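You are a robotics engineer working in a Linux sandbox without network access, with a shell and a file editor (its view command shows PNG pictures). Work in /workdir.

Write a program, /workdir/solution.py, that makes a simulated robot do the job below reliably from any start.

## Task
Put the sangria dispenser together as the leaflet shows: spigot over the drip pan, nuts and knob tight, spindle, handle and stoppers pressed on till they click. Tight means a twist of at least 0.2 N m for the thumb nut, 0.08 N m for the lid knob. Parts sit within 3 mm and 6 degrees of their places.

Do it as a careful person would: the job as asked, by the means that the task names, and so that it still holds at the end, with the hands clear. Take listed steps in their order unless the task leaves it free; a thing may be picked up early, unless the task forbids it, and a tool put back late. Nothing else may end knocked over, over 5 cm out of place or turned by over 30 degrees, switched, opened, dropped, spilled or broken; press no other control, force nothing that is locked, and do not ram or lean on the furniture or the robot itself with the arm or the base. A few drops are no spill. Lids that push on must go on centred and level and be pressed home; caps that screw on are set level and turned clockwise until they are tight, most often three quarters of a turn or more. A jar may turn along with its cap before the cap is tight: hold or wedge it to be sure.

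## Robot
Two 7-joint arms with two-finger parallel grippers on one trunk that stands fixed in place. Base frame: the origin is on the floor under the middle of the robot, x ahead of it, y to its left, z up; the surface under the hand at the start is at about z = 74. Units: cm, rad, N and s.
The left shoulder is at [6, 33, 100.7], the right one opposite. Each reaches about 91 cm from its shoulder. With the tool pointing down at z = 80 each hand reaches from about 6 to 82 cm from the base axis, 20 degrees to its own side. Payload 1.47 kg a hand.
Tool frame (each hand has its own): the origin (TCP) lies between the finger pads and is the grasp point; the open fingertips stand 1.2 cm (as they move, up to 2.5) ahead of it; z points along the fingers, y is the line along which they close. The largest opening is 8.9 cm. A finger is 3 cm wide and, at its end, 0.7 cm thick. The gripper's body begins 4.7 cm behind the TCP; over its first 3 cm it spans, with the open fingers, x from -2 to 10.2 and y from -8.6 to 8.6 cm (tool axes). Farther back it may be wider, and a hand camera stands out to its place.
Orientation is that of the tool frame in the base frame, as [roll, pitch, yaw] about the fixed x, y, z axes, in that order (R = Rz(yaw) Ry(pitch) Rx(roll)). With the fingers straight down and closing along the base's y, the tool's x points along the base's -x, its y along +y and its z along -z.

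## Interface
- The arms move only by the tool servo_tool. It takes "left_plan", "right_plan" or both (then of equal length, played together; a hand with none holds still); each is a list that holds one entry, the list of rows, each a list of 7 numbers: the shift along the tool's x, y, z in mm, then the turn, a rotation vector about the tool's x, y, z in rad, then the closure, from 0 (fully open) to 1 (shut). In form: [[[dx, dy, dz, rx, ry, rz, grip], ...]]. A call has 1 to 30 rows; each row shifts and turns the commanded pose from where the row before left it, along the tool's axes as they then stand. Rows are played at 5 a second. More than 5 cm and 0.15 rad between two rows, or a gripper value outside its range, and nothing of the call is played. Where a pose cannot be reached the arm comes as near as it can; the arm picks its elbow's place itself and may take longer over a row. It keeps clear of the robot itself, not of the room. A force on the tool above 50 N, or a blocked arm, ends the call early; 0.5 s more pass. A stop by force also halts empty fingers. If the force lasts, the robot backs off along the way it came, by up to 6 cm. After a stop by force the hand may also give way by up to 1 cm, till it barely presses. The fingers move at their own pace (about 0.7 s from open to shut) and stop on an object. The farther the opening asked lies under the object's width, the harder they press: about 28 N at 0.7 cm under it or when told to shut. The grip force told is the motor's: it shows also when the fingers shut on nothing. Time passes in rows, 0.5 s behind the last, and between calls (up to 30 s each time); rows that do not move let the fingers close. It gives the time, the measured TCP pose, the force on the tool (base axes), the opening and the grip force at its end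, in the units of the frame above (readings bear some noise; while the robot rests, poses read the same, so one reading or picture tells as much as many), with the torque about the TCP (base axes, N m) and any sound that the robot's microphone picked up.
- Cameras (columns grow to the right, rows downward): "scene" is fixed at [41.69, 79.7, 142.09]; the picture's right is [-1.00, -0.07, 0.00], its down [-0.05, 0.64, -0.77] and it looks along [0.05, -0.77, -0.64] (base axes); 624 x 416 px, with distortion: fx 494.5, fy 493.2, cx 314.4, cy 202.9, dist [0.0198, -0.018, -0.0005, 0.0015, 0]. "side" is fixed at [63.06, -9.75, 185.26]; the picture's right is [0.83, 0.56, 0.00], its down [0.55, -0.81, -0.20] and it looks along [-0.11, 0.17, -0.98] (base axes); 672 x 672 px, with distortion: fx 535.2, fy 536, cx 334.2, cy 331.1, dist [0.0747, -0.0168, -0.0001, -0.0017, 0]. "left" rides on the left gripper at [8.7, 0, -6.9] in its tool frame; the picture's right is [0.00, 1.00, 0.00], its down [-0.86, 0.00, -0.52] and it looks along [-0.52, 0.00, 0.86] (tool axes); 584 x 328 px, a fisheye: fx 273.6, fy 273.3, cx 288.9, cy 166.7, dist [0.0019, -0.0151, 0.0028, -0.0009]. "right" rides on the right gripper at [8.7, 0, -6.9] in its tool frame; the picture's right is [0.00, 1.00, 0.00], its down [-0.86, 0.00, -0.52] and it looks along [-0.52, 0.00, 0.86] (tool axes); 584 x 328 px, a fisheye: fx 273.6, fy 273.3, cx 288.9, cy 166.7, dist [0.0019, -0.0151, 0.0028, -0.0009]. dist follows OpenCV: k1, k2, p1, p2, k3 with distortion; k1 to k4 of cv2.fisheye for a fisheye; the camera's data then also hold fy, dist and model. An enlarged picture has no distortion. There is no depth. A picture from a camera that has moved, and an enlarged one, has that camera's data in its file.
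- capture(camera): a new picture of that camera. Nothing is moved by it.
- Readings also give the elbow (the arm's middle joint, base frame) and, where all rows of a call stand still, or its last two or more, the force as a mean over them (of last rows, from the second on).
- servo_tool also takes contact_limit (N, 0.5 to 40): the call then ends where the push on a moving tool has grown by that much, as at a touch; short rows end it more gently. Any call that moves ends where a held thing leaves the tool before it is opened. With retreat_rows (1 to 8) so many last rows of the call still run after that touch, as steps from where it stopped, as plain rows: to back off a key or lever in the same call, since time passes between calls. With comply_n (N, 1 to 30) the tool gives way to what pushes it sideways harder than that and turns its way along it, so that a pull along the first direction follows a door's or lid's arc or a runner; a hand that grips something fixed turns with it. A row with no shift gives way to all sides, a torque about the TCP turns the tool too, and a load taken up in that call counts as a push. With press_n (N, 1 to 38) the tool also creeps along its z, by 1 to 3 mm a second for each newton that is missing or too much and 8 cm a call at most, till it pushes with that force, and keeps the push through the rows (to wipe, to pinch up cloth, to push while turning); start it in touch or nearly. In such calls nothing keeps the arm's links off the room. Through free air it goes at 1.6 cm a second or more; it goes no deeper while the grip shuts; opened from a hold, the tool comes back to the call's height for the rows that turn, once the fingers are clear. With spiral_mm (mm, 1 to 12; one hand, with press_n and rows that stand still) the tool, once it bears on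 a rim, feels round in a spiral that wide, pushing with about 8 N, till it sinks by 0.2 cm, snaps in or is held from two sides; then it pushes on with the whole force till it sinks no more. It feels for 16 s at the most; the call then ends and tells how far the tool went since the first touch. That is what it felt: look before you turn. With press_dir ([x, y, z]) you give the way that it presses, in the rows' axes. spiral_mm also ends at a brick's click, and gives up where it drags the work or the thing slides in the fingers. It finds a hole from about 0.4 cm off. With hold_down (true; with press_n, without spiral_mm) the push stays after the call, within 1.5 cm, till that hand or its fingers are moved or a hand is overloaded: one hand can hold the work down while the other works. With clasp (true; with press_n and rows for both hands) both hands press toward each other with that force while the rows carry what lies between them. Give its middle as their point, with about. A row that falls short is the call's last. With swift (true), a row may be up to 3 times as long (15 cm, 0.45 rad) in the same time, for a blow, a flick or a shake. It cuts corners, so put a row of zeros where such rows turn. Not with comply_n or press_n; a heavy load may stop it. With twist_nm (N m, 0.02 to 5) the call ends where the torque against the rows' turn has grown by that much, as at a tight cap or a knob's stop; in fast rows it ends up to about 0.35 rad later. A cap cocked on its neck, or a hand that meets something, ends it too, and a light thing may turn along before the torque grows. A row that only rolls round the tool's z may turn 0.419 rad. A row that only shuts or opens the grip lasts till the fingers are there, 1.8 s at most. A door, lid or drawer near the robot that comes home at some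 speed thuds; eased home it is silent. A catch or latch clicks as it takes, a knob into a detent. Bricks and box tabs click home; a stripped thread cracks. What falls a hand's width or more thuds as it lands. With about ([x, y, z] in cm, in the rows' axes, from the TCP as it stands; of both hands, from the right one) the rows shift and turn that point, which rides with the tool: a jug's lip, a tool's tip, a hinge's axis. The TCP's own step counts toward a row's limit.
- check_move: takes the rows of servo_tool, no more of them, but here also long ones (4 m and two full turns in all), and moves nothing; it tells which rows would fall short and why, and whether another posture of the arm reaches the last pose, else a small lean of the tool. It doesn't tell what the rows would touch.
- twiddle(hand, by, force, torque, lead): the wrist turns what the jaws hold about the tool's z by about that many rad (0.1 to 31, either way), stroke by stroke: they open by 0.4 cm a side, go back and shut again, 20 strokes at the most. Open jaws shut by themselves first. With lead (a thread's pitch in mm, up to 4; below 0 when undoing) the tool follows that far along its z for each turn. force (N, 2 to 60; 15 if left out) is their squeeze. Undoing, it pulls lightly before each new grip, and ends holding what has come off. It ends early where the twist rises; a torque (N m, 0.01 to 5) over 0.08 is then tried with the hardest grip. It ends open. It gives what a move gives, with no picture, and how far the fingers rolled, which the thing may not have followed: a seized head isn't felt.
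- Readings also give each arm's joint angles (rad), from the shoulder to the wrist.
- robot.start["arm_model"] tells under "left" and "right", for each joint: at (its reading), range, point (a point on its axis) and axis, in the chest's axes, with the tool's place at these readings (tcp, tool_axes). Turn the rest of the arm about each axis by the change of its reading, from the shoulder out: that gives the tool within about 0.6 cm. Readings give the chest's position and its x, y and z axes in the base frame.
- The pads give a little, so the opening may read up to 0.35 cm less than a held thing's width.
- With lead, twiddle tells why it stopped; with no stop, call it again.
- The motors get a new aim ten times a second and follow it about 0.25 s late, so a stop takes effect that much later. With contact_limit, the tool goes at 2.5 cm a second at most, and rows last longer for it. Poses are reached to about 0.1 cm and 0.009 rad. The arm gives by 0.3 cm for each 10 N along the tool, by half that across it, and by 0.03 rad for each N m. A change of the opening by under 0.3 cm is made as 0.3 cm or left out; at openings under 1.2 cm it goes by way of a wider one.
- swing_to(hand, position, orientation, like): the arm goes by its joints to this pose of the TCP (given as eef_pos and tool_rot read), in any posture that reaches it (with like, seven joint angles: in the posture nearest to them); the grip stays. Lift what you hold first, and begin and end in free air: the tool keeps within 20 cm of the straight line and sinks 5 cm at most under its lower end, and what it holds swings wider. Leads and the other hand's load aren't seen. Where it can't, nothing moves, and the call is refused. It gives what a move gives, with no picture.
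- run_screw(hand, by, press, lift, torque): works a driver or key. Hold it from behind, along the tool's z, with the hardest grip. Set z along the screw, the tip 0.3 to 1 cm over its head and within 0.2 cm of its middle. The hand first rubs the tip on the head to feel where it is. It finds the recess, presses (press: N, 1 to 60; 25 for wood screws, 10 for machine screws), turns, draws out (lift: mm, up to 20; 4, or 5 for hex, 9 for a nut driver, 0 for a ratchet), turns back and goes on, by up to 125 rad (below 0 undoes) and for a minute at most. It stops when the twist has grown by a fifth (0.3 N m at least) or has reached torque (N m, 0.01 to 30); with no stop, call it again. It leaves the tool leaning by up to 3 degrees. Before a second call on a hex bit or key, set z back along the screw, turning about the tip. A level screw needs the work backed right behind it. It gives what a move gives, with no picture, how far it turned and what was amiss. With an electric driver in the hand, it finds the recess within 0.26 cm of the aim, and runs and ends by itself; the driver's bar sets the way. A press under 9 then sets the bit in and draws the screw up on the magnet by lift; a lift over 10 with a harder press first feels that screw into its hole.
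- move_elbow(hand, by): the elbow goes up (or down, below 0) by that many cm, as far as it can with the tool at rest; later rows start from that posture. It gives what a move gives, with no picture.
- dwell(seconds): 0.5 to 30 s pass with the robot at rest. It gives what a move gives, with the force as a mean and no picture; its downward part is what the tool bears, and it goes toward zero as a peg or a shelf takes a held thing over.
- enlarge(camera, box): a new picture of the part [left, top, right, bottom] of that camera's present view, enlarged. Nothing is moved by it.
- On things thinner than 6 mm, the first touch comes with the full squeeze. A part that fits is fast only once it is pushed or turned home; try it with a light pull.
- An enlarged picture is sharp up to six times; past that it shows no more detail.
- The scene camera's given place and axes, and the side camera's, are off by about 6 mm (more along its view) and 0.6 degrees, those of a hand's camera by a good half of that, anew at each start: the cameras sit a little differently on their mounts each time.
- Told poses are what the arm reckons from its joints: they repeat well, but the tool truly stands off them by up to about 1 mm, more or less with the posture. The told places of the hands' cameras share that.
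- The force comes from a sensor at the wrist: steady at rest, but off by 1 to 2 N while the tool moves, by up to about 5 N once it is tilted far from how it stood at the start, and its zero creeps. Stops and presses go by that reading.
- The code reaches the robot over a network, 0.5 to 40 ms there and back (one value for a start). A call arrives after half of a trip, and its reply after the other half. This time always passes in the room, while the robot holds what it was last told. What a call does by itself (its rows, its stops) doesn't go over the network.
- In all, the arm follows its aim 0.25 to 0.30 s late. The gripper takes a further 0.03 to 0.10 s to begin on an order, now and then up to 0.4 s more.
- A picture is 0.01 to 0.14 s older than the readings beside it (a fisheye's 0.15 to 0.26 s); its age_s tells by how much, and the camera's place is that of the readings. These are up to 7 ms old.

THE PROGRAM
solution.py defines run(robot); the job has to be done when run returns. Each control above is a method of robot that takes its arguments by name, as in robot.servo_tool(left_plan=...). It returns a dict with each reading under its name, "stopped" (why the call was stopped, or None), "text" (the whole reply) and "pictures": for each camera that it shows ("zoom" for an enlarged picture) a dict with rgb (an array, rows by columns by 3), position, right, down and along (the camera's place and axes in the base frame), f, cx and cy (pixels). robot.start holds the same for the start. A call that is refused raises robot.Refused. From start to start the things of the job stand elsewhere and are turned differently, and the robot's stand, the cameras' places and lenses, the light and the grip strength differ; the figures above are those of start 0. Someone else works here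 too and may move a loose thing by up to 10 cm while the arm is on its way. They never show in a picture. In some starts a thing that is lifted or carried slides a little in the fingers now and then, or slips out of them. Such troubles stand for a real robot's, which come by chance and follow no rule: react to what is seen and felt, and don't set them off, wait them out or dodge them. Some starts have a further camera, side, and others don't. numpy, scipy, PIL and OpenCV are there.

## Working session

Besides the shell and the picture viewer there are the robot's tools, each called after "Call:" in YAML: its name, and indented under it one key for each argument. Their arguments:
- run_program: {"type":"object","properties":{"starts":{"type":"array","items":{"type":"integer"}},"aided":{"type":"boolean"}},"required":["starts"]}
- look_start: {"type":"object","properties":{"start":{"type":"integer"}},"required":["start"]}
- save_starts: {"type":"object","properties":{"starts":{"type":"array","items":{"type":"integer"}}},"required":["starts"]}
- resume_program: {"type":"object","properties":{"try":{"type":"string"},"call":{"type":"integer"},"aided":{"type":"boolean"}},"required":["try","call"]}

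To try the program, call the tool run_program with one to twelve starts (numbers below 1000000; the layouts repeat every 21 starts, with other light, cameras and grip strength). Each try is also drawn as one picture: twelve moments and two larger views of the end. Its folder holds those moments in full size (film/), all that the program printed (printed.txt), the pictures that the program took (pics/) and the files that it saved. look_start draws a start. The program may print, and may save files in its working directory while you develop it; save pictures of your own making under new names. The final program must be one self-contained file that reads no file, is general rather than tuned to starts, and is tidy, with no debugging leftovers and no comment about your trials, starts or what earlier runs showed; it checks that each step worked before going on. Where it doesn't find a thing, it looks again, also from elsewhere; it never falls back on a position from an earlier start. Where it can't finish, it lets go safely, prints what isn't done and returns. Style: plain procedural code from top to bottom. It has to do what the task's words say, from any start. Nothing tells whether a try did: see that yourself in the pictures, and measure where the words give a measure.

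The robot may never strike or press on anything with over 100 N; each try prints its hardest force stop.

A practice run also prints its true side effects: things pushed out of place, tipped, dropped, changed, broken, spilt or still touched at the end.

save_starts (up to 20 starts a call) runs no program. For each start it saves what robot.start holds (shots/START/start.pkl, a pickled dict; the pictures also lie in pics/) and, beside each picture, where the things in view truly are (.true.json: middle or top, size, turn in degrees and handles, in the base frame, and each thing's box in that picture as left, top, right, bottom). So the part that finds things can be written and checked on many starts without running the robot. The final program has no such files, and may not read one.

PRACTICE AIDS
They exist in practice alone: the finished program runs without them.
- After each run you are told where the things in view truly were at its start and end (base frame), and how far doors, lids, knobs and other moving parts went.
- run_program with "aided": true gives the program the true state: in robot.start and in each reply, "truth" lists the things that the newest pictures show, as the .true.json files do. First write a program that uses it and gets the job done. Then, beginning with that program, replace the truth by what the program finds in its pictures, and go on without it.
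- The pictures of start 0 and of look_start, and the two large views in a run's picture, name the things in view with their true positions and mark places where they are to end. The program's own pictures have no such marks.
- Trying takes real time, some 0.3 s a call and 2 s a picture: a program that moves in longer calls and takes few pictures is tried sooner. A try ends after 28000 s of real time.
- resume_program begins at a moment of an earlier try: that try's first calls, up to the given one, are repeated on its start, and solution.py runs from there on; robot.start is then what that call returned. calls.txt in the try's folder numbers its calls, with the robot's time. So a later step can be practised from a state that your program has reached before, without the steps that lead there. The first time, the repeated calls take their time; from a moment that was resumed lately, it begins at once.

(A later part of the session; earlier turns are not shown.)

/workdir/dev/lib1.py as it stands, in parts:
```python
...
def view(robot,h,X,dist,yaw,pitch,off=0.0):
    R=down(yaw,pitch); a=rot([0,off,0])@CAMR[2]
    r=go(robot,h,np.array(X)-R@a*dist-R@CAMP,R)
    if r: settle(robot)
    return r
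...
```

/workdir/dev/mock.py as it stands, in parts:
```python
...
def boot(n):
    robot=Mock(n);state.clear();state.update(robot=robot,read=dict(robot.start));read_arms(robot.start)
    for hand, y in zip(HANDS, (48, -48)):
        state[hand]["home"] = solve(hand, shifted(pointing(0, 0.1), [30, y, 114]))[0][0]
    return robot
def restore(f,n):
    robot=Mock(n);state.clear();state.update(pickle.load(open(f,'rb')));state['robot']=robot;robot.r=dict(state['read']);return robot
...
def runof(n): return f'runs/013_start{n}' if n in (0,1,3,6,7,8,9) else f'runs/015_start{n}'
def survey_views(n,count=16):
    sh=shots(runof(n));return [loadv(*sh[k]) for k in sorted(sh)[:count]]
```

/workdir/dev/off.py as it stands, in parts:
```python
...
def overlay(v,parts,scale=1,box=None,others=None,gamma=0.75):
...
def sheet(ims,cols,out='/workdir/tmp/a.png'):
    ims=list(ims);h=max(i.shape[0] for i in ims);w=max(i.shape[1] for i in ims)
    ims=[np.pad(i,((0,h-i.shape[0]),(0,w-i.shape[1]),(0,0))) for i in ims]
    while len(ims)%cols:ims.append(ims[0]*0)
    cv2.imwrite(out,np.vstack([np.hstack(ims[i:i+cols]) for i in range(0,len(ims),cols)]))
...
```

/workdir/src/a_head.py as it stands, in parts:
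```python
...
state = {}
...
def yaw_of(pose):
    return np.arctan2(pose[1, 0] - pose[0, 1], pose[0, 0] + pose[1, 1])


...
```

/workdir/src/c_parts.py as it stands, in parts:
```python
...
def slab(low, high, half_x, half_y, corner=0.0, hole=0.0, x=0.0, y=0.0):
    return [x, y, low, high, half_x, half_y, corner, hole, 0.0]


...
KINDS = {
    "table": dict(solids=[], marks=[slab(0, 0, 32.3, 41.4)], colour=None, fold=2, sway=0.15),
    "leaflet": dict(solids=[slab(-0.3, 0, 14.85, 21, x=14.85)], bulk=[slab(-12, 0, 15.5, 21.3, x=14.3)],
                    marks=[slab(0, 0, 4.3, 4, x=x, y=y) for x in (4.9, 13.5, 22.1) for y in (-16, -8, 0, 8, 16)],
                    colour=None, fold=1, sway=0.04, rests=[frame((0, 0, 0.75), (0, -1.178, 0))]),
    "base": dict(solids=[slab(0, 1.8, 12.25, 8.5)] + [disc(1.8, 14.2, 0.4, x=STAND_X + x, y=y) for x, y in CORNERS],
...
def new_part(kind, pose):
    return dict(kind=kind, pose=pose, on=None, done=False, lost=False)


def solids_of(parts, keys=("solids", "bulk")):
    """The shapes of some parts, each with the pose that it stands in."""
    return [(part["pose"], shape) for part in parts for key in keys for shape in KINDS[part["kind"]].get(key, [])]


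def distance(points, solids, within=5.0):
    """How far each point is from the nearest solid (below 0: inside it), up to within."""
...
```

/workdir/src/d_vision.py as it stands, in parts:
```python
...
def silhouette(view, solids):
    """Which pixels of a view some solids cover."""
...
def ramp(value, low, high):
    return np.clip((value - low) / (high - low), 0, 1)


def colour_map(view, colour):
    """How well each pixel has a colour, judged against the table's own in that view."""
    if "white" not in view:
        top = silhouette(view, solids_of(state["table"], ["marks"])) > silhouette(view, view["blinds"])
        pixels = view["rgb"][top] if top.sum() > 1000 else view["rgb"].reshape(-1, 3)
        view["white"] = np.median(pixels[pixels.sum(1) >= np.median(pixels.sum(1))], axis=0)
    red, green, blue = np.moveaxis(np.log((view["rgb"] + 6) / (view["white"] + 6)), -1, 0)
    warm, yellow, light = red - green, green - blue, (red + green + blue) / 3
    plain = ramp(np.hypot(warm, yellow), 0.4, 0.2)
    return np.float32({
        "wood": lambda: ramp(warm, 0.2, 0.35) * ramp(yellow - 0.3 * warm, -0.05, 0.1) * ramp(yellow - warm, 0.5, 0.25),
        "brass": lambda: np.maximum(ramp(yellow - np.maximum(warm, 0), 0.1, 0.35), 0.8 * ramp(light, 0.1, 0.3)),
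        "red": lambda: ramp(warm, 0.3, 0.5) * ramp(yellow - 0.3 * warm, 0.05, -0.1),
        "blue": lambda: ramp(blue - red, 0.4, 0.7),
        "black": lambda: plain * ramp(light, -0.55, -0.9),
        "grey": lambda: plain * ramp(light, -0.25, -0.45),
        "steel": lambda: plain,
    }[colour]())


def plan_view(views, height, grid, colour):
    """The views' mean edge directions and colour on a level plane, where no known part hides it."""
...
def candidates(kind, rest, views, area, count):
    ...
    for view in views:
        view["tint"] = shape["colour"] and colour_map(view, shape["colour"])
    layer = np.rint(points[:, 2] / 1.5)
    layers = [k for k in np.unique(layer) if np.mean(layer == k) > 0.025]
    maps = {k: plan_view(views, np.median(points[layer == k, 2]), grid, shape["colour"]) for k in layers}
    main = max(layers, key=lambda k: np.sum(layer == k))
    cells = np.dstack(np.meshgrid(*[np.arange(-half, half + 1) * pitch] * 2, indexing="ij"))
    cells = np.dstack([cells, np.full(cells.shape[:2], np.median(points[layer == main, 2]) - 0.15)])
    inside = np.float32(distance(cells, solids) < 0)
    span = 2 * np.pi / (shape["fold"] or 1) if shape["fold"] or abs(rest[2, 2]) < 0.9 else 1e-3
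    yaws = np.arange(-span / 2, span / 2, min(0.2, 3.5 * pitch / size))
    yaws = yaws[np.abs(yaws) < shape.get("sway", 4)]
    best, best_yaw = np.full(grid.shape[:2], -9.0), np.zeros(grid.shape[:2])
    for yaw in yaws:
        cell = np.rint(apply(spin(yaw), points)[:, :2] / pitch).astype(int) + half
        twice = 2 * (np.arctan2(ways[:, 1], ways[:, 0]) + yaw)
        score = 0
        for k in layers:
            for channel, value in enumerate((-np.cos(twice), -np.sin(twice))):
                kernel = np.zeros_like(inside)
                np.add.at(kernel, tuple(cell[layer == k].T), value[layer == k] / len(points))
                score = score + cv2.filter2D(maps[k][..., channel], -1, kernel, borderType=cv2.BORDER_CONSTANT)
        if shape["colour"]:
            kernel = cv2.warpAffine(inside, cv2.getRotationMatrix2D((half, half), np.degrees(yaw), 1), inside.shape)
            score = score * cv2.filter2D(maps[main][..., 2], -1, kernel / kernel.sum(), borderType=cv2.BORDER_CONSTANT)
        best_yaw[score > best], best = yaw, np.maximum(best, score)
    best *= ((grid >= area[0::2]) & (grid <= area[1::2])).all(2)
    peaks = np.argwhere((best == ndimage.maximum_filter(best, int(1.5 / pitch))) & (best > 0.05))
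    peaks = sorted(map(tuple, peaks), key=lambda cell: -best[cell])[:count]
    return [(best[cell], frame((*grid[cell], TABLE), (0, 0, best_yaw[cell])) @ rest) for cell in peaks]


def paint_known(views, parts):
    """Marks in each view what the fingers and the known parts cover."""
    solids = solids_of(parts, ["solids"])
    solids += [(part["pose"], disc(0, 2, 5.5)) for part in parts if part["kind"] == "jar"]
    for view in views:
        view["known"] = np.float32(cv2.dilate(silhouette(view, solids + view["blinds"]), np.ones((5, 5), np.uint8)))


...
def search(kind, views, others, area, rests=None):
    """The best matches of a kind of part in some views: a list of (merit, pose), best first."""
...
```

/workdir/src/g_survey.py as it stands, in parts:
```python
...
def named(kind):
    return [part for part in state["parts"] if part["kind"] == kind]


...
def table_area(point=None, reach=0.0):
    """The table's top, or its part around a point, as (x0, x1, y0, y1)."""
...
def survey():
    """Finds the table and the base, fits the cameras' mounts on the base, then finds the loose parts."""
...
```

```bash
cd /workdir && cat src/h_plan.py; cat dev/devhead.py dev/e3.py dev/mock.py dev/off.py mk.sh; cat tmp/t8.py tmp/t9.py tmp/t10.py
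```

```text
# ---------------------------------------------------------------- planning grasps

def grip(low, width, lean, x=0.0, y=0.0, headings=(0,), spare=2.0, bias=0.0):
    """Where fingers take an upright part: how low their tips go, and how far the tool may lean.

    spare is how much wider than the part they come, and bias how far beside its middle.
    """
    return [dict(at=(x, y, low), heading=heading, width=width, lean=lean, spare=spare, bias=bias) for heading in headings]


ACROSS = (np.pi / 2, -np.pi / 2)
GRIPS = {
    "leg": grip(6.2, 2.6, 1.1),
    "shelf": grip(0.25, 3.05, 0.3, x=6.95, headings=ACROSS),
    "nut": grip(0.25, 2.75, 0.9),
    "grate": grip(0.85, 4.8, 0.1, headings=ACROSS[:1]) + grip(0.25, 4.8, 0.9, headings=ACROSS[:1]),
    "pan": grip(0.3, 5.6, 0.9, headings=ACROSS[:1]),
    "pan with grate": grip(0.3, 5.6, 0.7, headings=ACROSS[:1])
    + grip(1.0, 3.95, 0.2, y=3.02, headings=(0, np.pi), spare=0.8, bias=0.29),
    "jar": [one for a in np.arange(16) * np.pi / 8
            for one in grip(12.6, 0.6, 0.4, 5.9 * np.cos(a), 5.9 * np.sin(a), a + np.array(ACROSS), spare=2.4)],
    "spindle": grip(1.85, 2.4, 0.3),
    "handle": grip(1.7, 1.95, 0.6),
    "ice tube": grip(10.7, 4.4, 0.7) + grip(8.5, 4.4, 1.2),
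    "basket": grip(10.7, 4.4, 0.7) + grip(8.5, 4.4, 1.2),
    "blue stopper": grip(0.95, 4.4, 0.9),
    "red stopper": grip(0.95, 4.4, 0.9),
    "knob": grip(1.2, 3.15, 0.9),
    "lid": grip(1.95, 0.8, 1.0),
    "lid with knob": grip(3.0, 3.15, 0.9),
}
BACK = 8.0  # how far from a grasp the tool stops to look, and withdraws to


def fingertips(point, heading, lean, width, corner):
    """The tool's pose with its fingertips at a point, which lies so far along their edge."""
    return frame(point) @ pointing(heading, lean) @ frame((-corner, 0, -tip(width)))


def reaching(low, heading, lean, width):
    """The tool's pose with the lowest corner of its fingertips as deep as a point, and near it."""
    corner = -np.clip(3 * lean, -1, 1)
    return fingertips(low + UP * (1.5 - abs(corner)) * abs(np.sin(lean)), heading, lean, width, corner)


def grasps(part):
    """The ways to take a part as it lies, each with the tool's pose in the part's frame."""
    name = " with ".join(member["kind"] for member in family(part))
    found = []
    for one in GRIPS[name]:
        if part["pose"][2, 2] > 0.9:
            leans = [lean for lean in (0, 0.08, 0.16, 0.25, 0.35, 0.45, 0.6, 0.75, 0.9, 1.0, 1.1, 1.2) if lean <= one["lean"]]
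            for lean in sorted({*leans, *np.negative(leans)}):
                pose = reaching(np.array(one["at"]), one["heading"], lean, one["width"])
                found.append(dict(one, pose=pose, cost=abs(lean) * (1 + 0.3 * (lean < 0))))
            continue
        height = apply(part["pose"], one["at"])[2] - TABLE
        for tilt in np.arange(-0.9, 1.1, 0.15):
            for side in (1, -1):
                lean = side * (np.arccos(part["pose"][2, 2]) - tilt)
                corner = side * np.sign(tilt) * np.clip(1.5 - (height - 0.25) / max(abs(np.sin(tilt)), 0.01), 0, 1.2)
                pose = fingertips(one["at"], one["heading"], lean, one["width"], corner)
                found.append(dict(one, pose=pose, cost=0.5 * (tilt ** 2 + lean ** 2)))
    return found


def symmetries(part, pose):
    """The turns about a part's axis that leave it the same. On its side, those that keep the jaws level."""
    count = KINDS[part["kind"]]["fold"] or 24
    if abs(pose[2, 2]) < 0.9:
        return np.array([spin(np.arctan2(pose[2, 1], pose[2, 0]) + angle) for angle in (0, np.pi)])
    return np.array([spin(2 * np.pi * i / count) for i in range(count)])


def rate(hand, ways, width, solids, own=(), other_arm=None):
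    """The cost of each of many ways (rows of tool poses), and the posture in which it begins.

    The fingers have to keep clear of the solids, and the rest of the arm of those of own as well.
    """
    cost, first = np.full(len(ways), np.inf), np.zeros((len(ways), 7))
    wrists = apply(ways, [0, 0, -24.7]) - state[hand]["points"][0]
    index = np.flatnonzero((np.linalg.norm(wrists, axis=-1).max(1) < 72.5) & (ways[..., 2, 2].max(1) < -0.3))
    if other_arm is None:
        other_arm = whole_arm(other(hand), state[other(hand)]["home"])
    fingers = placed_balls(ways[index], finger_balls(width))
    fingers = gap(fingers, solids[1:]).min(1) * ((fingers[..., 2] - fingers[..., 3]).min((1, 2)) > TABLE + 0.12)
    index, fingers = index[fingers > 0.08], fingers[fingers > 0.08]
    body = placed_balls(ways[index], body_balls(width))
    body = np.minimum(gap(body, solids), np.minimum(gap(body, own) + 1, gap_between(body, other_arm))).min(1)
    index, extra = index[body > 0.2], (0.15 / (fingers + 0.1) + 0.3 / (np.abs(body) + 0.1))[body > 0.2]
    joints, least = None, np.ones(len(index))
    for k in range(ways.shape[1]):
        joints, room = solve(hand, ways[index, k], joints)
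        arm = arm_balls(hand, joints)
        fits = (room > 0.08) & (np.abs(joints[:, 6]) < 2.85)
        fits &= np.minimum(gap(arm, solids), gap_between(arm, other_arm)) > 0
        if k == 0:
            first[index] = joints
        index, extra, joints, least = index[fits], extra[fits], joints[fits], np.minimum(least, room)[fits]
    cost[index] = extra + 0.06 / least + 0.04 * np.abs(first[index, 6])
    return cost, first


def rate_grasps(hand, options, ways_of, spare, solids, own_of):
    """For each grasp, the best of its ways: (cost, index, first posture)."""
    best = [None] * len(options)
    for width in {one["width"] + spare(one) for one in options}:
        chosen = [i for i, one in enumerate(options) if one["width"] + spare(one) == width]
        ways = np.array([ways_of(options[i]) for i in chosen])
        cost, joints = rate(hand, ways.reshape(-1, *ways.shape[2:]), min(width, OPEN), solids, own_of)
        for i, costs, postures in zip(chosen, cost.reshape(len(chosen), -1), joints.reshape(len(chosen), -1, 7)):
            best[i] = costs.min(), costs.argmin(), postures[costs.argmin()]
    return best


def backed(tools, by):
    return tools @ frame((0, 0, -by))


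def picks(hand, part, options):
    """For each grasp, the best way to take a part off the table with it."""
    turns = part["pose"] @ symmetries(part, part["pose"])

    def ways_of(one):
        tools = turns @ one["pose"]
        return np.stack([backed(tools, by) for by in (BACK, 4, 2, 0)] + [shifted(tools, 4 * UP)], 1)

    return rate_grasps(hand, options, ways_of, lambda one: one["spare"], obstacles(*family(part)), solids_of([part]))


def goal_pose(goal):
    return goal["on"]["pose"] @ goal["at"] if goal["on"] else goal["at"]


def way_down(hand, goal, tilt):
    """A part's poses on its way down to a goal. At first its top may be tilted toward the shoulder."""
    seat = goal_pose(goal)
    axis = np.cross(UP, unit((state[hand]["points"][0] - seat[:3, 3]) * [1, 1, 0]))
    heights = np.linspace(goal["lift"], goal["short"], 2 + int(goal["lift"] / 2.5))
    return np.array([frame(seat[:3, 3] + height * UP, axis * tilt * np.clip((height - 4) / 12, 0, 1))
                     @ shifted(seat, -seat[:3, 3]) for height in heights])


def places(hand, part, options, goal, tilt=0.0):
    """For each grasp, the best way to put a part in its place with it."""
    down = way_down(hand, goal, tilt)
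    turns = symmetries(part, down[-1])
    sweep = [down[-1] @ spin(-angle) for angle in np.arange(0.5, goal["sweep"] + 0.01, 0.5)]

    def ways_of(one):
        tools = np.array([*down, *sweep]) @ (turns @ one["pose"])[:, None]
        tools = np.concatenate([tools, *[backed(tools[:, -1:], by) for by in (2, 4, BACK)]], 1)
        return tools if -tools[0, -1, 2, 2] > np.cos(goal["lean"] + 0.03) else shifted(tools, 1000 * UP)

    return rate_grasps(hand, options, ways_of, lambda one: 0.8, obstacles(*family(part)), [])


def tilts(goal):
    return (0.0, 0.2, 0.4) if goal["lift"] > 15 else (0.0,)


def plan(part, goal):
    """The best way to take a part and put it in its place in one go, or None."""
    options = grasps(part)
    best = None
    for hand in HANDS:
        taken = picks(hand, part, options)
        useful = [(one, pick) for one, pick in zip(options, taken) if np.isfinite(pick[0])]
        for tilt in tilts(goal) if useful else ():
            put = places(hand, part, [one for one, _ in useful], goal, tilt) if goal["at"] is not None else None
            for i, (one, (cost, turn, joints)) in enumerate(useful):
                cost += one["cost"] + tilt + (put[i][0] if put else 0)
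                if np.isfinite(cost) and (best is None or cost < best["cost"]):
                    pose = symmetries(part, part["pose"])[turn] @ one["pose"]
                    best = dict(one, cost=cost, hand=hand, joints=joints, pose=pose, goal=goal)
    return best


def new_goal(on, at, lift=2.5, short=0.0, sweep=0.0, lean=1.2, force=6.0):
    """A place on another part or on the table.

    A part comes down from lift above it to within short of it, pushed with force, and may be turned by sweep
    there. The tool leans by lean at the most.
    """
    return dict(on=on, at=at, lift=lift, short=short, sweep=sweep, lean=lean, force=force)


ANYWHERE = new_goal(None, None)


def free_spots(part):
    """Places on the table with room for a part and the fingers, the handiest first."""
    x0, x1, y0, y1 = table_area()
    radius = np.linalg.norm(apply(inverse(part["pose"]), part_points([part]))[:, :2], axis=1).max()
    radius = max(radius, 2.0 if part["pose"][2, 2] > 0.9 else 2 * extent(part)[1])
    grid = np.dstack(np.meshgrid(np.arange(x0 + radius + 1.5, x1, 2.0), np.arange(y0 + radius + 1.5, y1 - radius - 1.5, 2.0)))
    grid = at_height(grid.reshape(-1, 2), TABLE + 1)
    filled = [(pose, [*shape[:7], 0, 0]) for pose, shape in obstacles(*family(part))[1:]]
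    room = np.min([distance(grid + z * UP, filled, 30.0) + z / 3 for z in (0, 3, 12)], axis=0) - radius
    reach = np.array([np.linalg.norm((grid - state[hand]["points"][0])[:, :2], axis=1) for hand in HANDS])
    cost = 6 / np.clip(room, 0.1, 8) + np.maximum(reach.max(0) - 60, 0) / 15 + np.abs(reach.min(0) - 42).clip(8) / 10
    spots = []
    for i in np.argsort(cost):
        if room[i] > 1.5 and all(np.linalg.norm(grid[i, :2] - spot) > 7 for spot in spots):
            spots.append(grid[i, :2])
    return spots[:14]


def table_goals(part):
    """Ways to set a part down on the table, the handiest first."""
    shape = KINDS[part["kind"]]
    rests = shape.get("rests", [STANDING])
    for rest in [rests[0]] + [rest for rest in rests[1:] if abs(rest[2, 2]) < 0.9 and part["pose"][2, 2] < 0.9]:
        span = 2 * np.pi / (shape["fold"] or 1) if shape["fold"] or abs(rest[2, 2]) < 0.9 else 0.1
        for spot in free_spots(part):
            for yaw in np.arange(0, span, np.pi / 4):
                yield new_goal(None, frame((*spot, TABLE), (0, 0, yaw)) @ rest, lift=3.0)


def plan_move_aside(part, then):
    """A way to set a part down on the table at a place from which then finds a good plan, or None."""
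    if not plan(part, ANYWHERE):
        return None
    pose, found = part["pose"], []
    for goal in table_goals(part):
        move_part(part, goal["at"])
        onward = then()
        move_part(part, pose)
        first = onward and plan(part, goal)
        if first:
            found.append((first["cost"] + 2 * onward["cost"], len(found), first))
        if len(found) == 6:
            break
    return min(found)[2] if found else None


import time as _time, pickle as _pickle, traceback as _tb  # DEV
_LOG = []  # DEV
def log(*a):  # DEV
    np.set_printoptions(precision=3, suppress=True, linewidth=200)  # DEV
    line = "%.0f/%d " % (state["read"].get("clock", 0), state.get("ncall", 0)) + " ".join(("%.3f" % x) if isinstance(x, (float, np.floating)) else str(x) for x in a)  # DEV
    with open("log.txt", "a") as f: f.write(line + "\n")  # DEV
def dump(name):  # DEV
    _pickle.dump({k: v for k, v in state.items() if k not in ("robot", "views")} | dict(read={k: v for k, v in state["read"].items() if k != "pictures"}), open(name + ".pkl", "wb"))  # DEV
def trace(name, arguments, reply):  # DEV
    state["ncall"] = state.get("ncall", 0) + 1  # DEV
    hand = arguments.get("hand") or arguments.get("camera") or ("left" if "left_plan" in arguments else "right" if "right_plan" in arguments else None)  # DEV
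    text = ""  # DEV
    if hand in HANDS:  # DEV
        opt = {k: v for k, v in arguments.items() if k not in ("left_plan", "right_plan", "hand", "like", "position", "orientation", "camera")}  # DEV
        text = " ".join(str(x) for x in (hand[0], len(arguments.get(hand + "_plan", [[]])[0]), opt or "", *[k[0] + str(state["read"][hand + "_" + k]) for k in ("eef_pos", "tool_rot", "wrist_force", "torque", "width")]))  # DEV
        text += " | " + " ".join(l[:150] for l in reply["text"].split("\n") if name != "enlarge" and not l.startswith(("left_", "right_", "chest", "clock", "left joints allow", "right joints allow")))  # DEV
    with open("trace.txt", "a") as f: f.write("%d %.1f %s %s\n" % (state["ncall"], state["read"]["clock"], name[:5], text))  # DEV


def run(robot):
    t0=_time.time()
    state.update(robot=robot, read=dict(robot.start))
    read_arms(robot.start)
    for hand, y in zip(HANDS, (48, -48)):
        state[hand]["home"] = solve(hand, shifted(pointing(0, 0.1), [30, y, 114]))[0][0]
    try:
        survey()
    except Exception:
        log(_tb.format_exc()); print(_tb.format_exc()[-300:])
    dump("survey")
    print("clock", state["read"]["clock"], "real", round(_time.time()-t0), "cpu", round(_time.process_time()))
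exec(open('/workdir/dev/off.py').read())
def log(*a):
    if VERBOSE: print(*a)
def trace(*a): pass
def dump(*a): pass
VERBOSE=False
class Mock:
    class Refused(Exception): pass
    def __init__(s,n):
        s.start=pickle.load(open(f'/workdir/shots/{n%21}/start.pkl','rb'));s.r={k:v for k,v in s.start.items() if k!='pictures'};s.swings=0
    def put(s,h,q):
        T=links(h,q)[1];s.r[h+'_joint angles']=list(q);s.r[h+'_eef_pos']=list(T[:3,3]);s.r[h+'_tool_rot']=list(Rotation.from_matrix(T[:3,:3]).as_euler('xyz'))
    def swing_to(s,hand,position,orientation,like):
        s.r['clock']+=0.7+np.abs(np.array(like)-s.r[hand+'_joint angles']).max()/0.89;s.put(hand,np.array(like));s.swings+=1;return dict(s.r)
    def dwell(s,seconds): return dict(s.r)
def boot(n):
    robot=Mock(n);state.clear();state.update(robot=robot,read=dict(robot.start));read_arms(robot.start)
    for hand, y in zip(HANDS, (48, -48)):
        state[hand]["home"] = solve(hand, shifted(pointing(0, 0.1), [30, y, 114]))[0][0]
    return robot
def restore(f,n):
    robot=Mock(n);state.clear();state.update(pickle.load(open(f,'rb')));state['robot']=robot;robot.r=dict(state['read']);return robot
def shots(run):
    """call number -> view, from a run's trace"""
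    out={};fs=sorted(glob.glob(run+'/pics/*_zoom.png'),key=lambda f:int(os.path.basename(f).split('_')[0]))
    n=sum(l.split()[2]=='enlar' for l in open(run+'/trace.txt'));fs=fs[-n:]
    for l in open(run+'/trace.txt'):
        t=l.split()
        if t[2]=='enlar':
            f=fs[len(out)]
            out[int(t[0])]=(f,'left' if t[3]=='l' else 'right',float(l.split(' w')[-1].split()[0]))
    return out
def confirms(run,kind):
    sh=shots(run);res=[]
    for l in open(run+'/log.txt'):
        if ' confirm '+kind in l:
            c=int(l.split()[0].split('/')[1]);res.append([loadv(*sh[k]) for k in sorted(k for k in sh if k<=c)[-2:]])
    return res
def crop(v,p,size=300,r=None,draw=True):
    m,rad=extent(p);c=project(v,m[None])[0];h=int((r or rad*1.25)*v['f']/np.linalg.norm(camera(v)[:3,3]-m));c=np.clip(c,h,583-h).astype(int)
    return overlay(v,[p] if draw else [],size/(2*h),[c[0]-h,c[1]-h,c[0]+h,c[1]+h])[:size,:size]
def runof(n): return f'runs/013_start{n}' if n in (0,1,3,6,7,8,9) else f'runs/015_start{n}'
def survey_views(n,count=16):
    sh=shots(runof(n));return [loadv(*sh[k]) for k in sorted(sh)[:count]]
import pickle,time,glob,json,os,sys
import numpy as np
np.set_printoptions(precision=3,suppress=True,linewidth=200)
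for f in sorted(glob.glob('/workdir/src/[a-y]_*.py')): exec(compile(open(f).read(),f,'exec'),globals())
def truth(n):
    out={}
    for f in glob.glob(f'/workdir/shots/{n%21}/pics/*.true.json'):
        for t in json.load(open(f))['things']: out[(t['name'],*t['centre'])]=t
    return list(out.values())
def loadv(f,hand=None,w=8.87):
    j=json.load(open(f[:-3]+'json'));j['rgb']=cv2.imread(f)[...,::-1].copy()
    v=make_view(hand or ('left' if j['position'][1]>0 else 'right'),j);v['name']=f;v['blinds']=finger_solids(v['told']@inverse(CAMERA),w);v['raw']=j['rgb'];v['known']=np.zeros(j['rgb'].shape[:2],'f4');return v
def init(n): read_arms(pickle.load(open(f'/workdir/shots/{n%21}/start.pkl','rb')))
def overlay(v,parts,scale=1,box=None,others=None,gamma=0.75):
    im=(255*(v['raw'][...,::-1]/255.)**gamma).astype(np.uint8);o=np.zeros(2)
    if box is not None: im=im[box[1]:box[3],box[0]:box[2]];o=np.array(box[:2])
    im=cv2.resize(im,None,fx=scale,fy=scale,interpolation=cv2.INTER_CUBIC if scale>1 else cv2.INTER_AREA)
    for p in parts:
        X,_=shown_edges(p,v,[q for q in (parts if others is None else others) if q is not p])
        if len(X):
            for u in (project(v,apply(p['pose'],X))-o+0.5)*scale-0.5: cv2.circle(im,tuple(np.round(u).astype(int).tolist()),1 if scale>=1 else 0,(0,255,0),-1)
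    return im
def sheet(ims,cols,out='/workdir/tmp/a.png'):
    ims=list(ims);h=max(i.shape[0] for i in ims);w=max(i.shape[1] for i in ims)
    ims=[np.pad(i,((0,h-i.shape[0]),(0,w-i.shape[1]),(0,0))) for i in ims]
    while len(ims)%cols:ims.append(ims[0]*0)
    cv2.imwrite(out,np.vstack([np.hstack(ims[i:i+cols]) for i in range(0,len(ims),cols)]))
def yawof(T): return np.arctan2(T[1,0],T[0,0])
def ortho(views,z=0,area=(10,110,-62,62),pitch=0.2):
    g=np.dstack(np.meshgrid(np.arange(area[1],area[0],-pitch),np.arange(area[3],area[2],-pitch),indexing='ij'));t=0;c=0
    for v in views:
        px=project(v,np.dstack([g,np.full(g.shape[:2],74.+z)]));w=in_picture(v,px)[...,None];t=t+sample(v['rgb'],px)*w;c=c+w
    return (t/np.maximum(c,1))[...,::-1].astype(np.uint8).copy()
#!/bin/bash
# mk.sh [runfile] : dev build.  mk.sh final : final build without DEV lines
cd /workdir
if [ "$1" = final ]; then cat src/[a-z]_*.py | grep -v '# DEV$' > solution.py
else cat src/[a-y]_*.py dev/devhead.py ${1:-src/z_run.py} > solution.py; fi
python -c "import ast;ast.parse(open('solution.py').read())"; wc -l solution.py
exec(open('dev/mock.py').read())
kind=sys.argv[1];ims=[]
for n in map(int,sys.argv[2:]):
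    run=f'runs/013_start{n}';restore(run+'/survey.pkl',n)
    for V in confirms(run,kind)[:1]:
        p=[p for p in named(kind) if in_picture(V[0],project(V[0],p['pose'][:3,3]),60)][0]
        p['pose'],q=fit(p,V,[],loose_spread(kind,p['pose'],0.3));print(n,q)
        ims+=[crop(v,p,330) for v in V]
sheet(ims,4)
exec(open('dev/mock.py').read())
import copy
kind=sys.argv[1];data=[]
for n in map(int,sys.argv[2:]):
    run=f'runs/013_start{n}';restore(run+'/survey.pkl',n)
    for V in confirms(run,kind)[:1]:
        p=[p for p in named(kind) if in_picture(V[0],project(V[0],p['pose'][:3,3]),100)][0]
        data.append((p,V,{h:dict(state[h]) for h in HANDS}))
MODELS={'spindle':(lambda a:[disc(a[0],1.8,a[1]),disc(1.8,a[2],a[3]),disc(a[2],a[4],a[5])],[0,0.8,2.6,1.2,3.6,0.25]),
 'handle':(lambda a:[disc(0,a[0],a[1]),disc(a[0],a[2],a[3],flare=a[4])],[1.0,0.9,3.6,0.9,0.15])}
mk,a=MODELS[kind];a=np.array(a,float)
def ev(a,keep=False):
    KINDS[kind]['solids']=mk(a);qs=[]
    for p,V,arms in data:
        state.update(arms)
        T,q=fit(p,V,[],[.1,.1,.1,.02,.02,.02]);qs.append(q)
        if keep:p['pose']=T;print(T[2,3]-74,T[2,2],q)
    return np.mean(qs)
ev(a,True);best=ev(a)
for d in (0.05,0.025):
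    for i in range(len(a)):
        for s in (1,-1):
            while True:
                b=a.copy();b[i]+=s*d;q=ev(b)
                if q>best+0.002:a,best=b,q
                else:break
    print(a,best)
ev(a,True)
ims=[]
for p,V,arms in data:
    state.update(arms);ims+=[crop(v,p,330) for v in V]
sheet(ims[:8],4)
exec(open('dev/mock.py').read())
ims=[]
for n in map(int,sys.argv[1:]):
    restore(runof(n)+'/survey.pkl',n);V=survey_views(n,8)
    A=(14,108,-58,58);im=ortho(V,0,A,0.19)
    for p in state['table']+state['parts'][:2]:
        X,_=edges(p['kind'],apply(inverse(p['pose']),p['pose'][:3,3]+[0,.01,1000]),1);X=apply(p['pose'],X)
        for x in X: cv2.circle(im,(int((A[3]-x[1])/0.19),int((A[1]-x[0])/0.19)),0,(0,255,0))
    ims.append(im)
sheet(ims,2)
```

```bash
cd /workdir && python tmp/t10.py 16 17 14 3 && for n in 14 16 17 18; do echo == $n; cat runs/015_start$n/log.txt | cut -c1-200 | tail -12; done
```

```text
== 14
170/101 confirm handle [35.295 12.366] 2 [([35.6, 14.6], [-1.0, -0.0], np.float64(0.06), 0.23)]
170/101 Traceback (most recent call last):
  File "solution.py", line 1277, in run
    survey()
    ~~~~~~^^
  File "solution.py", line 970, in survey
    locate(part, views)
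    ~~~~~~^^^^^^^^^^^^^
  File "solution.py", line 1012, in locate
    raise Trouble(f"the {kind} is not to be found")
<run_path>.Trouble: the handle is not to be found

== 16
52/30 calib left [26.468 19.435 74.007] 1.566 [ 0.002 -0.043  0.15  -0.001 -0.    -0.   ]
79/45 Traceback (most recent call last):
  File "solution.py", line 1277, in run
    survey()
    ~~~~~~^^
  File "solution.py", line 953, in survey
    raise Trouble(f"the {hand} camera's views of the base do not agree")
<run_path>.Trouble: the right camera's views of the base do not agree

== 17
72/44 found spindle [([70.7, 41.3], np.float64(0.19), 0.44), ([67.1, 19.2], np.float64(0.18), 0.46), ([63.5, 21.6], np.float64(0.19), 0.37)]
140/81 Traceback (most recent call last):
  File "solution.py", line 1277, in run
    survey()
    ~~~~~~^^
  File "solution.py", line 970, in survey
    locate(part, views)
    ~~~~~~^^^^^^^^^^^^^
  File "solution.py", line 1012, in locate
    raise Trouble(f"the {kind} is not to be found")
<run_path>.Trouble: the lid is not to be found

== 18
110/51 confirm knob [76.748 31.159] 2 [([76.8, 31.1], [-0.0, 0.0], np.float64(0.6), 0.35)]
155/89 Traceback (most recent call last):
  File "solution.py", line 1277, in run
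    survey()
    ~~~~~~^^
  File "solution.py", line 970, in survey
    locate(part, views)
    ~~~~~~^^^^^^^^^^^^^
  File "solution.py", line 1012, in locate
    raise Trouble(f"the {kind} is not to be found")
<run_path>.Trouble: the knob is not to be found
```

View /workdir/tmp/a.png

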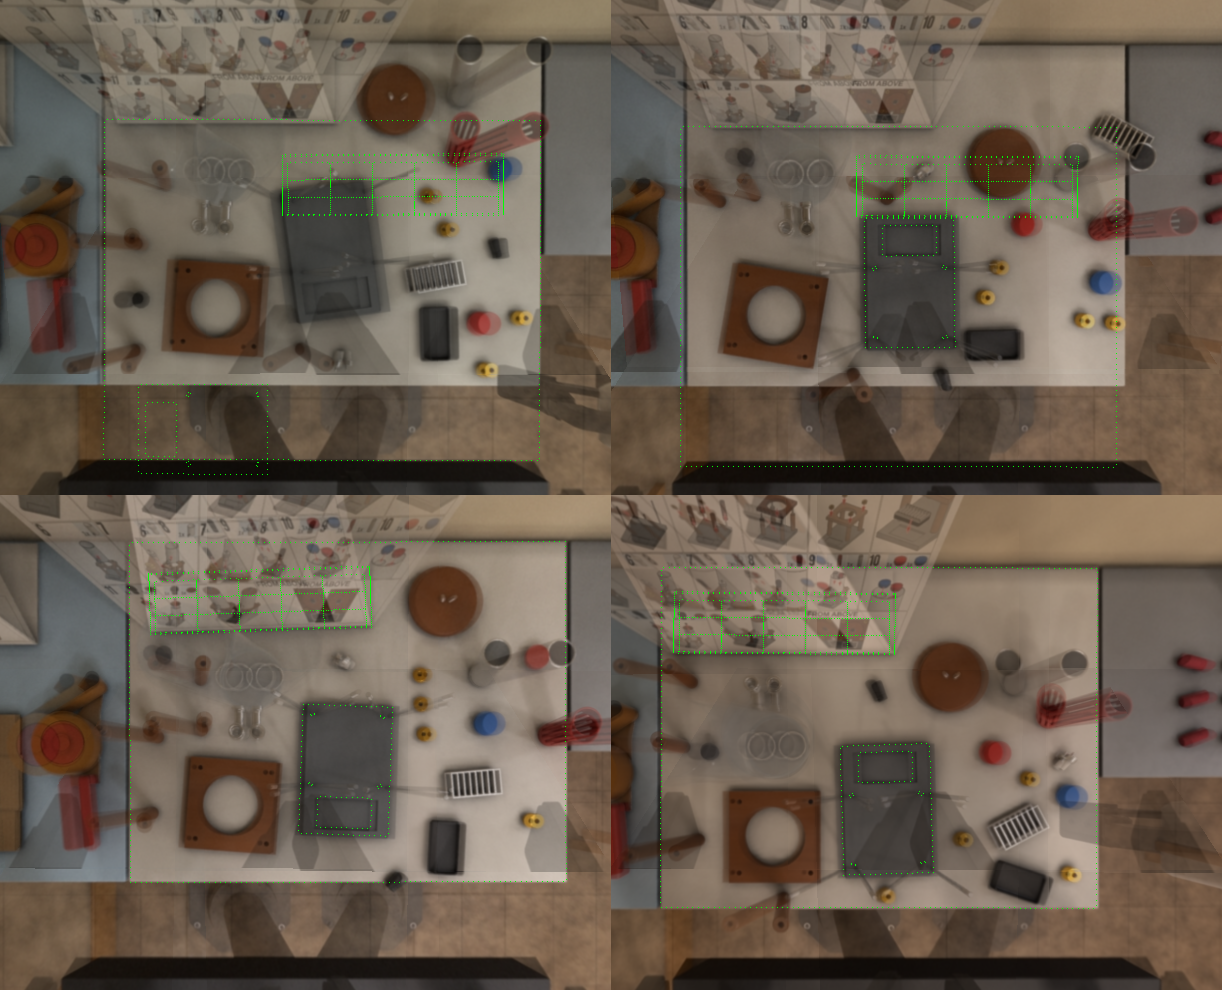

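```bash
cd /workdir && python - <<'E'
import re
s=open('src/c_parts.py').read()
s=s.replace('"table": dict(solids=[], marks=[slab(0, 0, 32.3, 41.4)], colour=None, fold=2, sway=0.15),','"table": dict(solids=[], marks=[slab(-1, 0, 32.3, 41.4)], colour="pale", fold=2, sway=0.15),')
open('src/c_parts.py','w').write(s)
s=open('src/d_vision.py').read()
s=s.replace('''        "steel": lambda: plain,
''','''        "steel": lambda: plain,
        "pale": lambda: 2 * plain * ramp(light, -0.5, -0.25) - 0.8,
''')
s=s.replace('''    inside = np.float32(distance(cells, solids) < 0)
''','''    inside = np.float32(distance(cells, solids or solids_of([new_part(kind, rest)], ["marks"])) < 0)
''')
s=s.replace('''    yaws = np.arange(-span / 2, span / 2, min(0.2, 3.5 * pitch / size))
    yaws = yaws[np.abs(yaws) < shape.get("sway", 4)]
''','''    yaws = np.arange(0, span, min(0.2, 3.5 * pitch / size))
    yaws = np.r_[yaws[yaws < shape.get("sway", span / 2)], -yaws[1:][yaws[1:] < shape.get("sway", span / 2)]]
''')
s=s.replace('''            score = score * cv2.filter2D(''','''            score = np.maximum(score, 0) * cv2.filter2D(''')
open('src/d_vision.py','w').write(s)
E
cat > tmp/t11.py <<'E'
exec(open('dev/mock.py').read())
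for n in map(int,sys.argv[1:]):
    boot(n);V=survey_views(n,8);state.update(parts=[],table=[])
    t=time.time();f=search("table",V,[],np.array([40,85,-25,25]))
    state['table']=[new_part('table',f[0][1])]
    g=search("leaflet",V,[],table_area());state['parts'].append(new_part('leaflet',g[0][1]))
    b=search("base",V,state['parts'],table_area())
    sh=lambda f:[(np.round(x[1][:2,3],1).tolist(),round(float(yaw_of(x[1])),2),round(float(x[2]),2),round(x[3],2)) for x in f[:2]]
    print(n,sh(f),'L',g[0][1][:2,3]-f[0][1][:2,3],sh(g)[0][1:],len(g),'B',sh(b),round(time.time()-t))
E
(python tmp/t11.py 0 1 2 3 4 5 6 7 8 9 > tmp/o1.txt 2>&1 &) ; python tmp/t11.py 10 11 12 13 14 15 16 17 18 > tmp/o2.txt 2>&1; sleep 15; cat tmp/o1.txt tmp/o2.txt
```

```text
0 [([61.9, 1.8], 0.0, 0.35, 0.63), ([61.9, 1.2], 0.0, 0.28, 0.5)] L [16.672 16.112] (-0.0, 0.33, 0.65) 4 B [([52.8, 0.9], -3.14, 0.46, 0.72), ([54.1, 0.9], 0.0, 0.36, 0.39)] 17
1 [([66.6, 6.6], -0.0, 0.27, 0.54), ([67.0, 6.6], 0.0, 0.28, 0.52)] L [16.293 14.036] (-0.02, 0.24, 0.66) 6 B [([58.8, 5.6], -3.08, 0.47, 0.61)] 16
2 [([71.8, -3.9], 0.0, 0.28, 0.52), ([71.8, -3.9], 0.0, 0.27, 0.52)] L [16.362 17.075] (-0.0, 0.27, 0.61) 6 B [([62.7, -4.1], 3.11, 0.37, 0.47), ([64.0, -4.1], -0.06, 0.23, 0.24)] 17
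3 [([61.8, 7.2], 0.0, 0.39, 0.58), ([61.8, 7.1], 0.0, 0.34, 0.57)] L [15.997 18.161] (-0.01, 0.38, 0.66) 6 B [([48.3, 5.6], 0.03, 0.41, 0.61)] 16
4 [([61.9, -2.9], -0.0, 0.37, 0.64), ([61.9, -2.9], -0.0, 0.36, 0.64)] L [16.473 15.879] (-0.0, 0.33, 0.66) 6 B [([52.9, -5.0], -3.12, 0.53, 0.68), ([52.2, -5.0], -3.12, 0.32, 0.49)] 18
5 [([61.9, -11.9], -0.0, 0.3, 0.52), ([62.0, -12.5], 0.0, 0.27, 0.47)] L [16.545 14.922] (-0.0, 0.34, 0.62) 5 B [([51.9, -12.8], -3.06, 0.39, 0.57)] 17
6 [([67.1, 2.4], -0.0, 0.3, 0.54), ([67.1, 2.4], -0.0, 0.27, 0.54)] L [13.889 16.202] (0.02, 0.23, 0.61) 6 B [([56.1, 2.7], -3.13, 0.36, 0.58)] 17
7 [([66.8, 1.8], 0.0, 0.35, 0.57), ([66.8, 0.2], 0.0, 0.26, 0.5)] L [15.615 17.019] (0.01, 0.17, 0.48) 6 B [([57.7, 0.6], -3.14, 0.41, 0.62), ([57.6, 3.6], -3.12, 0.21, 0.35)] 16
8 [([61.9, -2.8], 0.01, 0.31, 0.56), ([62.0, -3.5], 0.01, 0.25, 0.49)] L [16.509 15.892] (0.0, 0.34, 0.6) 6 B [([54.7, -3.0], 3.13, 0.43, 0.63)] 17
9 [([62.2, 7.1], -0.0, 0.29, 0.56), ([62.2, 7.1], -0.0, 0.26, 0.55)] L [15.766 15.509] (-0.0, 0.29, 0.51) 6 B [([53.1, 4.3], -3.12, 0.43, 0.56), ([53.3, 5.5], -3.12, 0.38, 0.46)] 14
10 [([52.0, -3.0], -0.0, 0.36, 0.66), ([48.8, -2.9], -0.0, 0.28, 0.61)] L [16.236 15.981] (0.0, 0.37, 0.65) 6 B [([35.1, -6.1], -2.96, 0.45, 0.7)] 19
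11 [([61.6, -12.8], -0.0, 0.38, 0.56), ([61.6, -12.8], -0.0, 0.32, 0.56)] L [16.499 15.63 ] (0.0, 0.47, 0.71) 6 B [([51.9, -12.8], -3.06, 0.44, 0.68)] 17
12 [([62.0, 6.9], -0.0, 0.3, 0.49), ([62.0, 6.2], -0.0, 0.27, 0.53)] L [16.538 17.841] (-0.03, 0.26, 0.66) 6 B [([52.7, 6.1], 3.13, 0.46, 0.63)] 15
13 [([72.4, -3.1], 0.0, 0.27, 0.51), ([72.4, -3.1], 0.0, 0.23, 0.51)] L [15.773 10.567] (-0.01, 0.2, 0.59) 6 B [([64.8, -3.0], 3.04, 0.48, 0.65)] 17
14 [([66.7, -8.1], 0.0, 0.4, 0.7), ([66.7, -8.1], 0.0, 0.34, 0.7)] L [15.41  16.487] (0.03, 0.29, 0.71) 5 B [([55.6, -7.6], 3.11, 0.54, 0.68)] 17
15 [([62.1, -12.4], -0.0, 0.26, 0.46), ([62.1, -13.6], -0.0, 0.24, 0.44)] L [16.076 15.442] (0.01, 0.3, 0.59) 5 B [([55.0, -16.8], -3.04, 0.48, 0.63)] 17
16 [([67.1, -3.3], -0.0, 0.3, 0.56), ([52.9, -3.2], -0.0, 0.27, 0.59)] L [17.305 17.865] (-0.0, 0.29, 0.59) 6 B [([60.1, -5.0], -3.01, 0.47, 0.63)] 16
17 [([66.9, 1.8], -0.0, 0.21, 0.44), ([51.6, 3.4], 0.0, 0.17, 0.52)] L [16.009 16.348] (0.01, 0.28, 0.64) 4 B [([54.2, 1.6], 0.01, 0.45, 0.64)] 16
18 [([66.6, -3.0], -0.0, 0.39, 0.64), ([66.6, -3.0], -0.0, 0.26, 0.64)] L [15.468 14.438] (-0.02, 0.25, 0.63) 6 B [([59.7, -3.8], 3.09, 0.5, 0.64)] 16
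```

```bash
cd /workdir && cat > tmp/t12.py <<'E'
exec(open('dev/mock.py').read())
ims=[]
for n in (13,11):
    restore(runof(n)+'/survey.pkl',n);V=survey_views(n,8)
    p=named('leaflet')[0];p['pose'][:2,3]=state['table'][0]['pose'][:2,3]+[16.3,15.8];p['pose'][:3,:3]=KINDS['leaflet']['rests'][0][:3,:3]
    ims+=[overlay(v,[p],0.7) for v in (V[4],V[5],V[6])]
sheet(ims,3)
E
python tmp/t12.py
```

```text
(no output)
```

View /workdir/tmp/a.png

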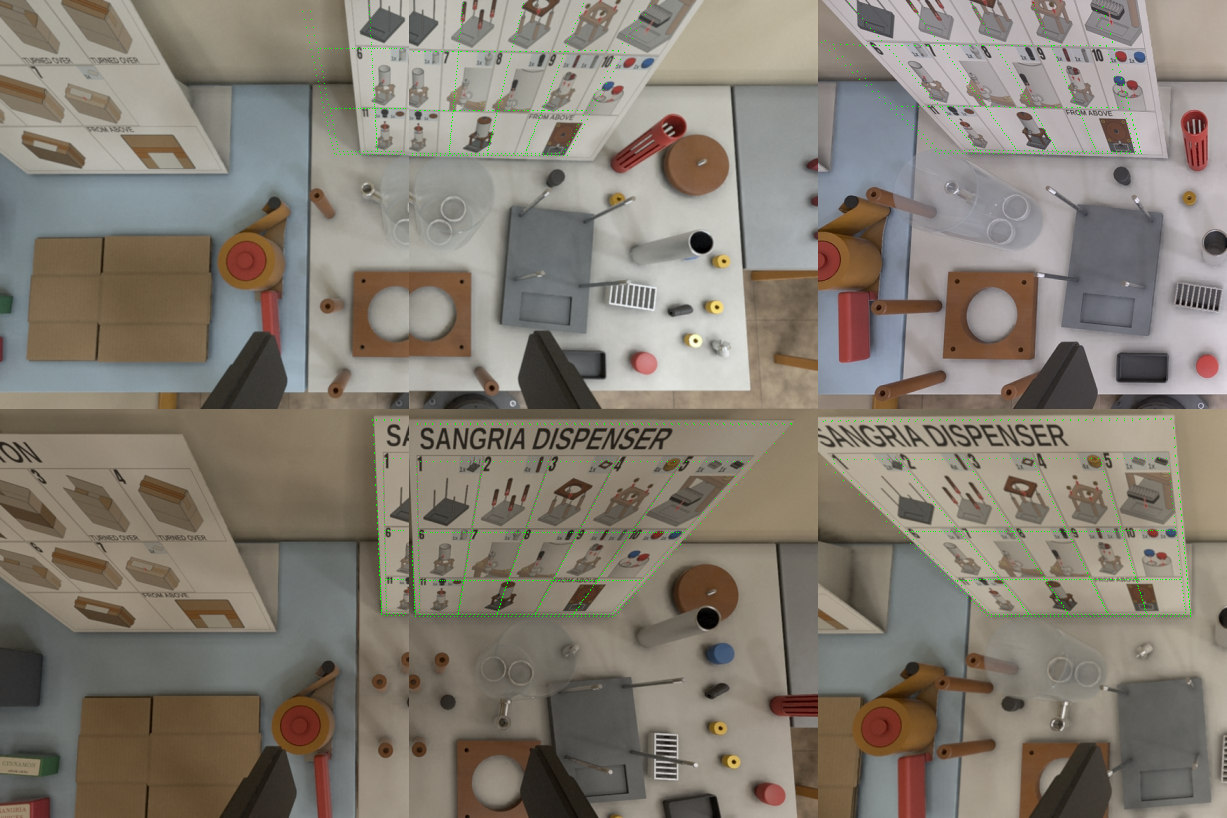

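```bash
cd /workdir && cat > tmp/t12.py <<'E'
exec(open('dev/mock.py').read())
ims=[]
for n in (16,17,15,13,1,2):
    boot(n);V=survey_views(n,8);state.update(parts=[],table=[]);paint_known(V,[])
    for v in V: v['tint']=colour_map(v,'pale')
    g=np.dstack(np.meshgrid(np.arange(5,115,0.3),np.arange(-62,62,0.3),indexing='ij'))
    m=plan_view(V,0,g,'pale')[::-1,::-1,2]
    ims.append(np.dstack([np.clip((m+0.8)/2*255,0,255).astype('u1')]*3))
sheet(ims,3)
E
python tmp/t12.py
```

```text
(no output)
```

View /workdir/tmp/a.png

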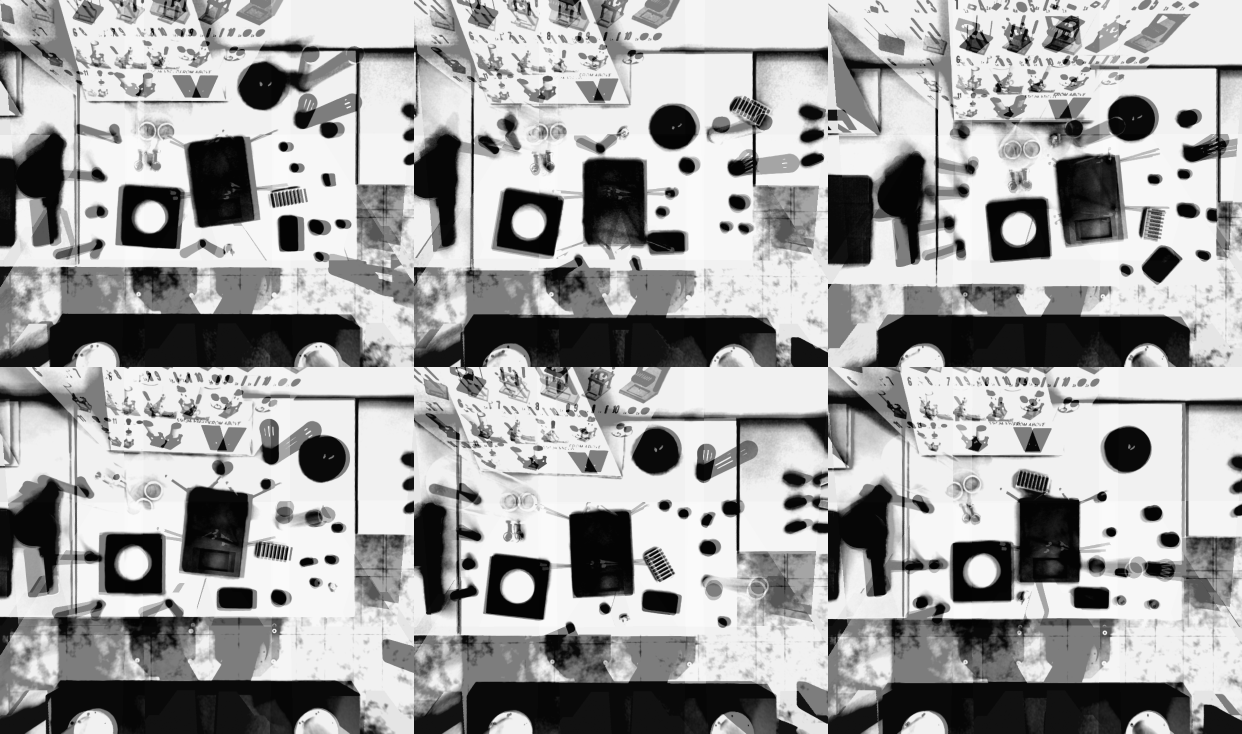

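```bash
cd /workdir && python - <<'E'
s=open('src/d_vision.py').read()
old=s[s.index('    if "white" not in view:'):s.index('    red, green, blue = np.moveaxis')]
new='''    top = silhouette(view, solids_of(state["table"], ["marks"])) > silhouette(view, view["blinds"])
    pixels, darker = (view["rgb"][top][::7], 50) if top.sum() > 1000 else (view["rgb"].reshape(-1, 3)[::7], 85)
    white = np.median(pixels[pixels.sum(1) >= np.percentile(pixels.sum(1), darker)], axis=0)
'''
s=s.replace(old,new).replace('(view["white"] + 6)','(white + 6)')
s=s.replace('"pale": lambda: 2 * plain * ramp(light, -0.5, -0.25) - 0.8,','"pale": lambda: 2 * ramp(np.hypot(warm, yellow), 0.2, 0.1) * ramp(light, -0.6, -0.35) - 0.6,')
open('src/d_vision.py','w').write(s)
E
python tmp/t12.py
```

```text
(no output)
```

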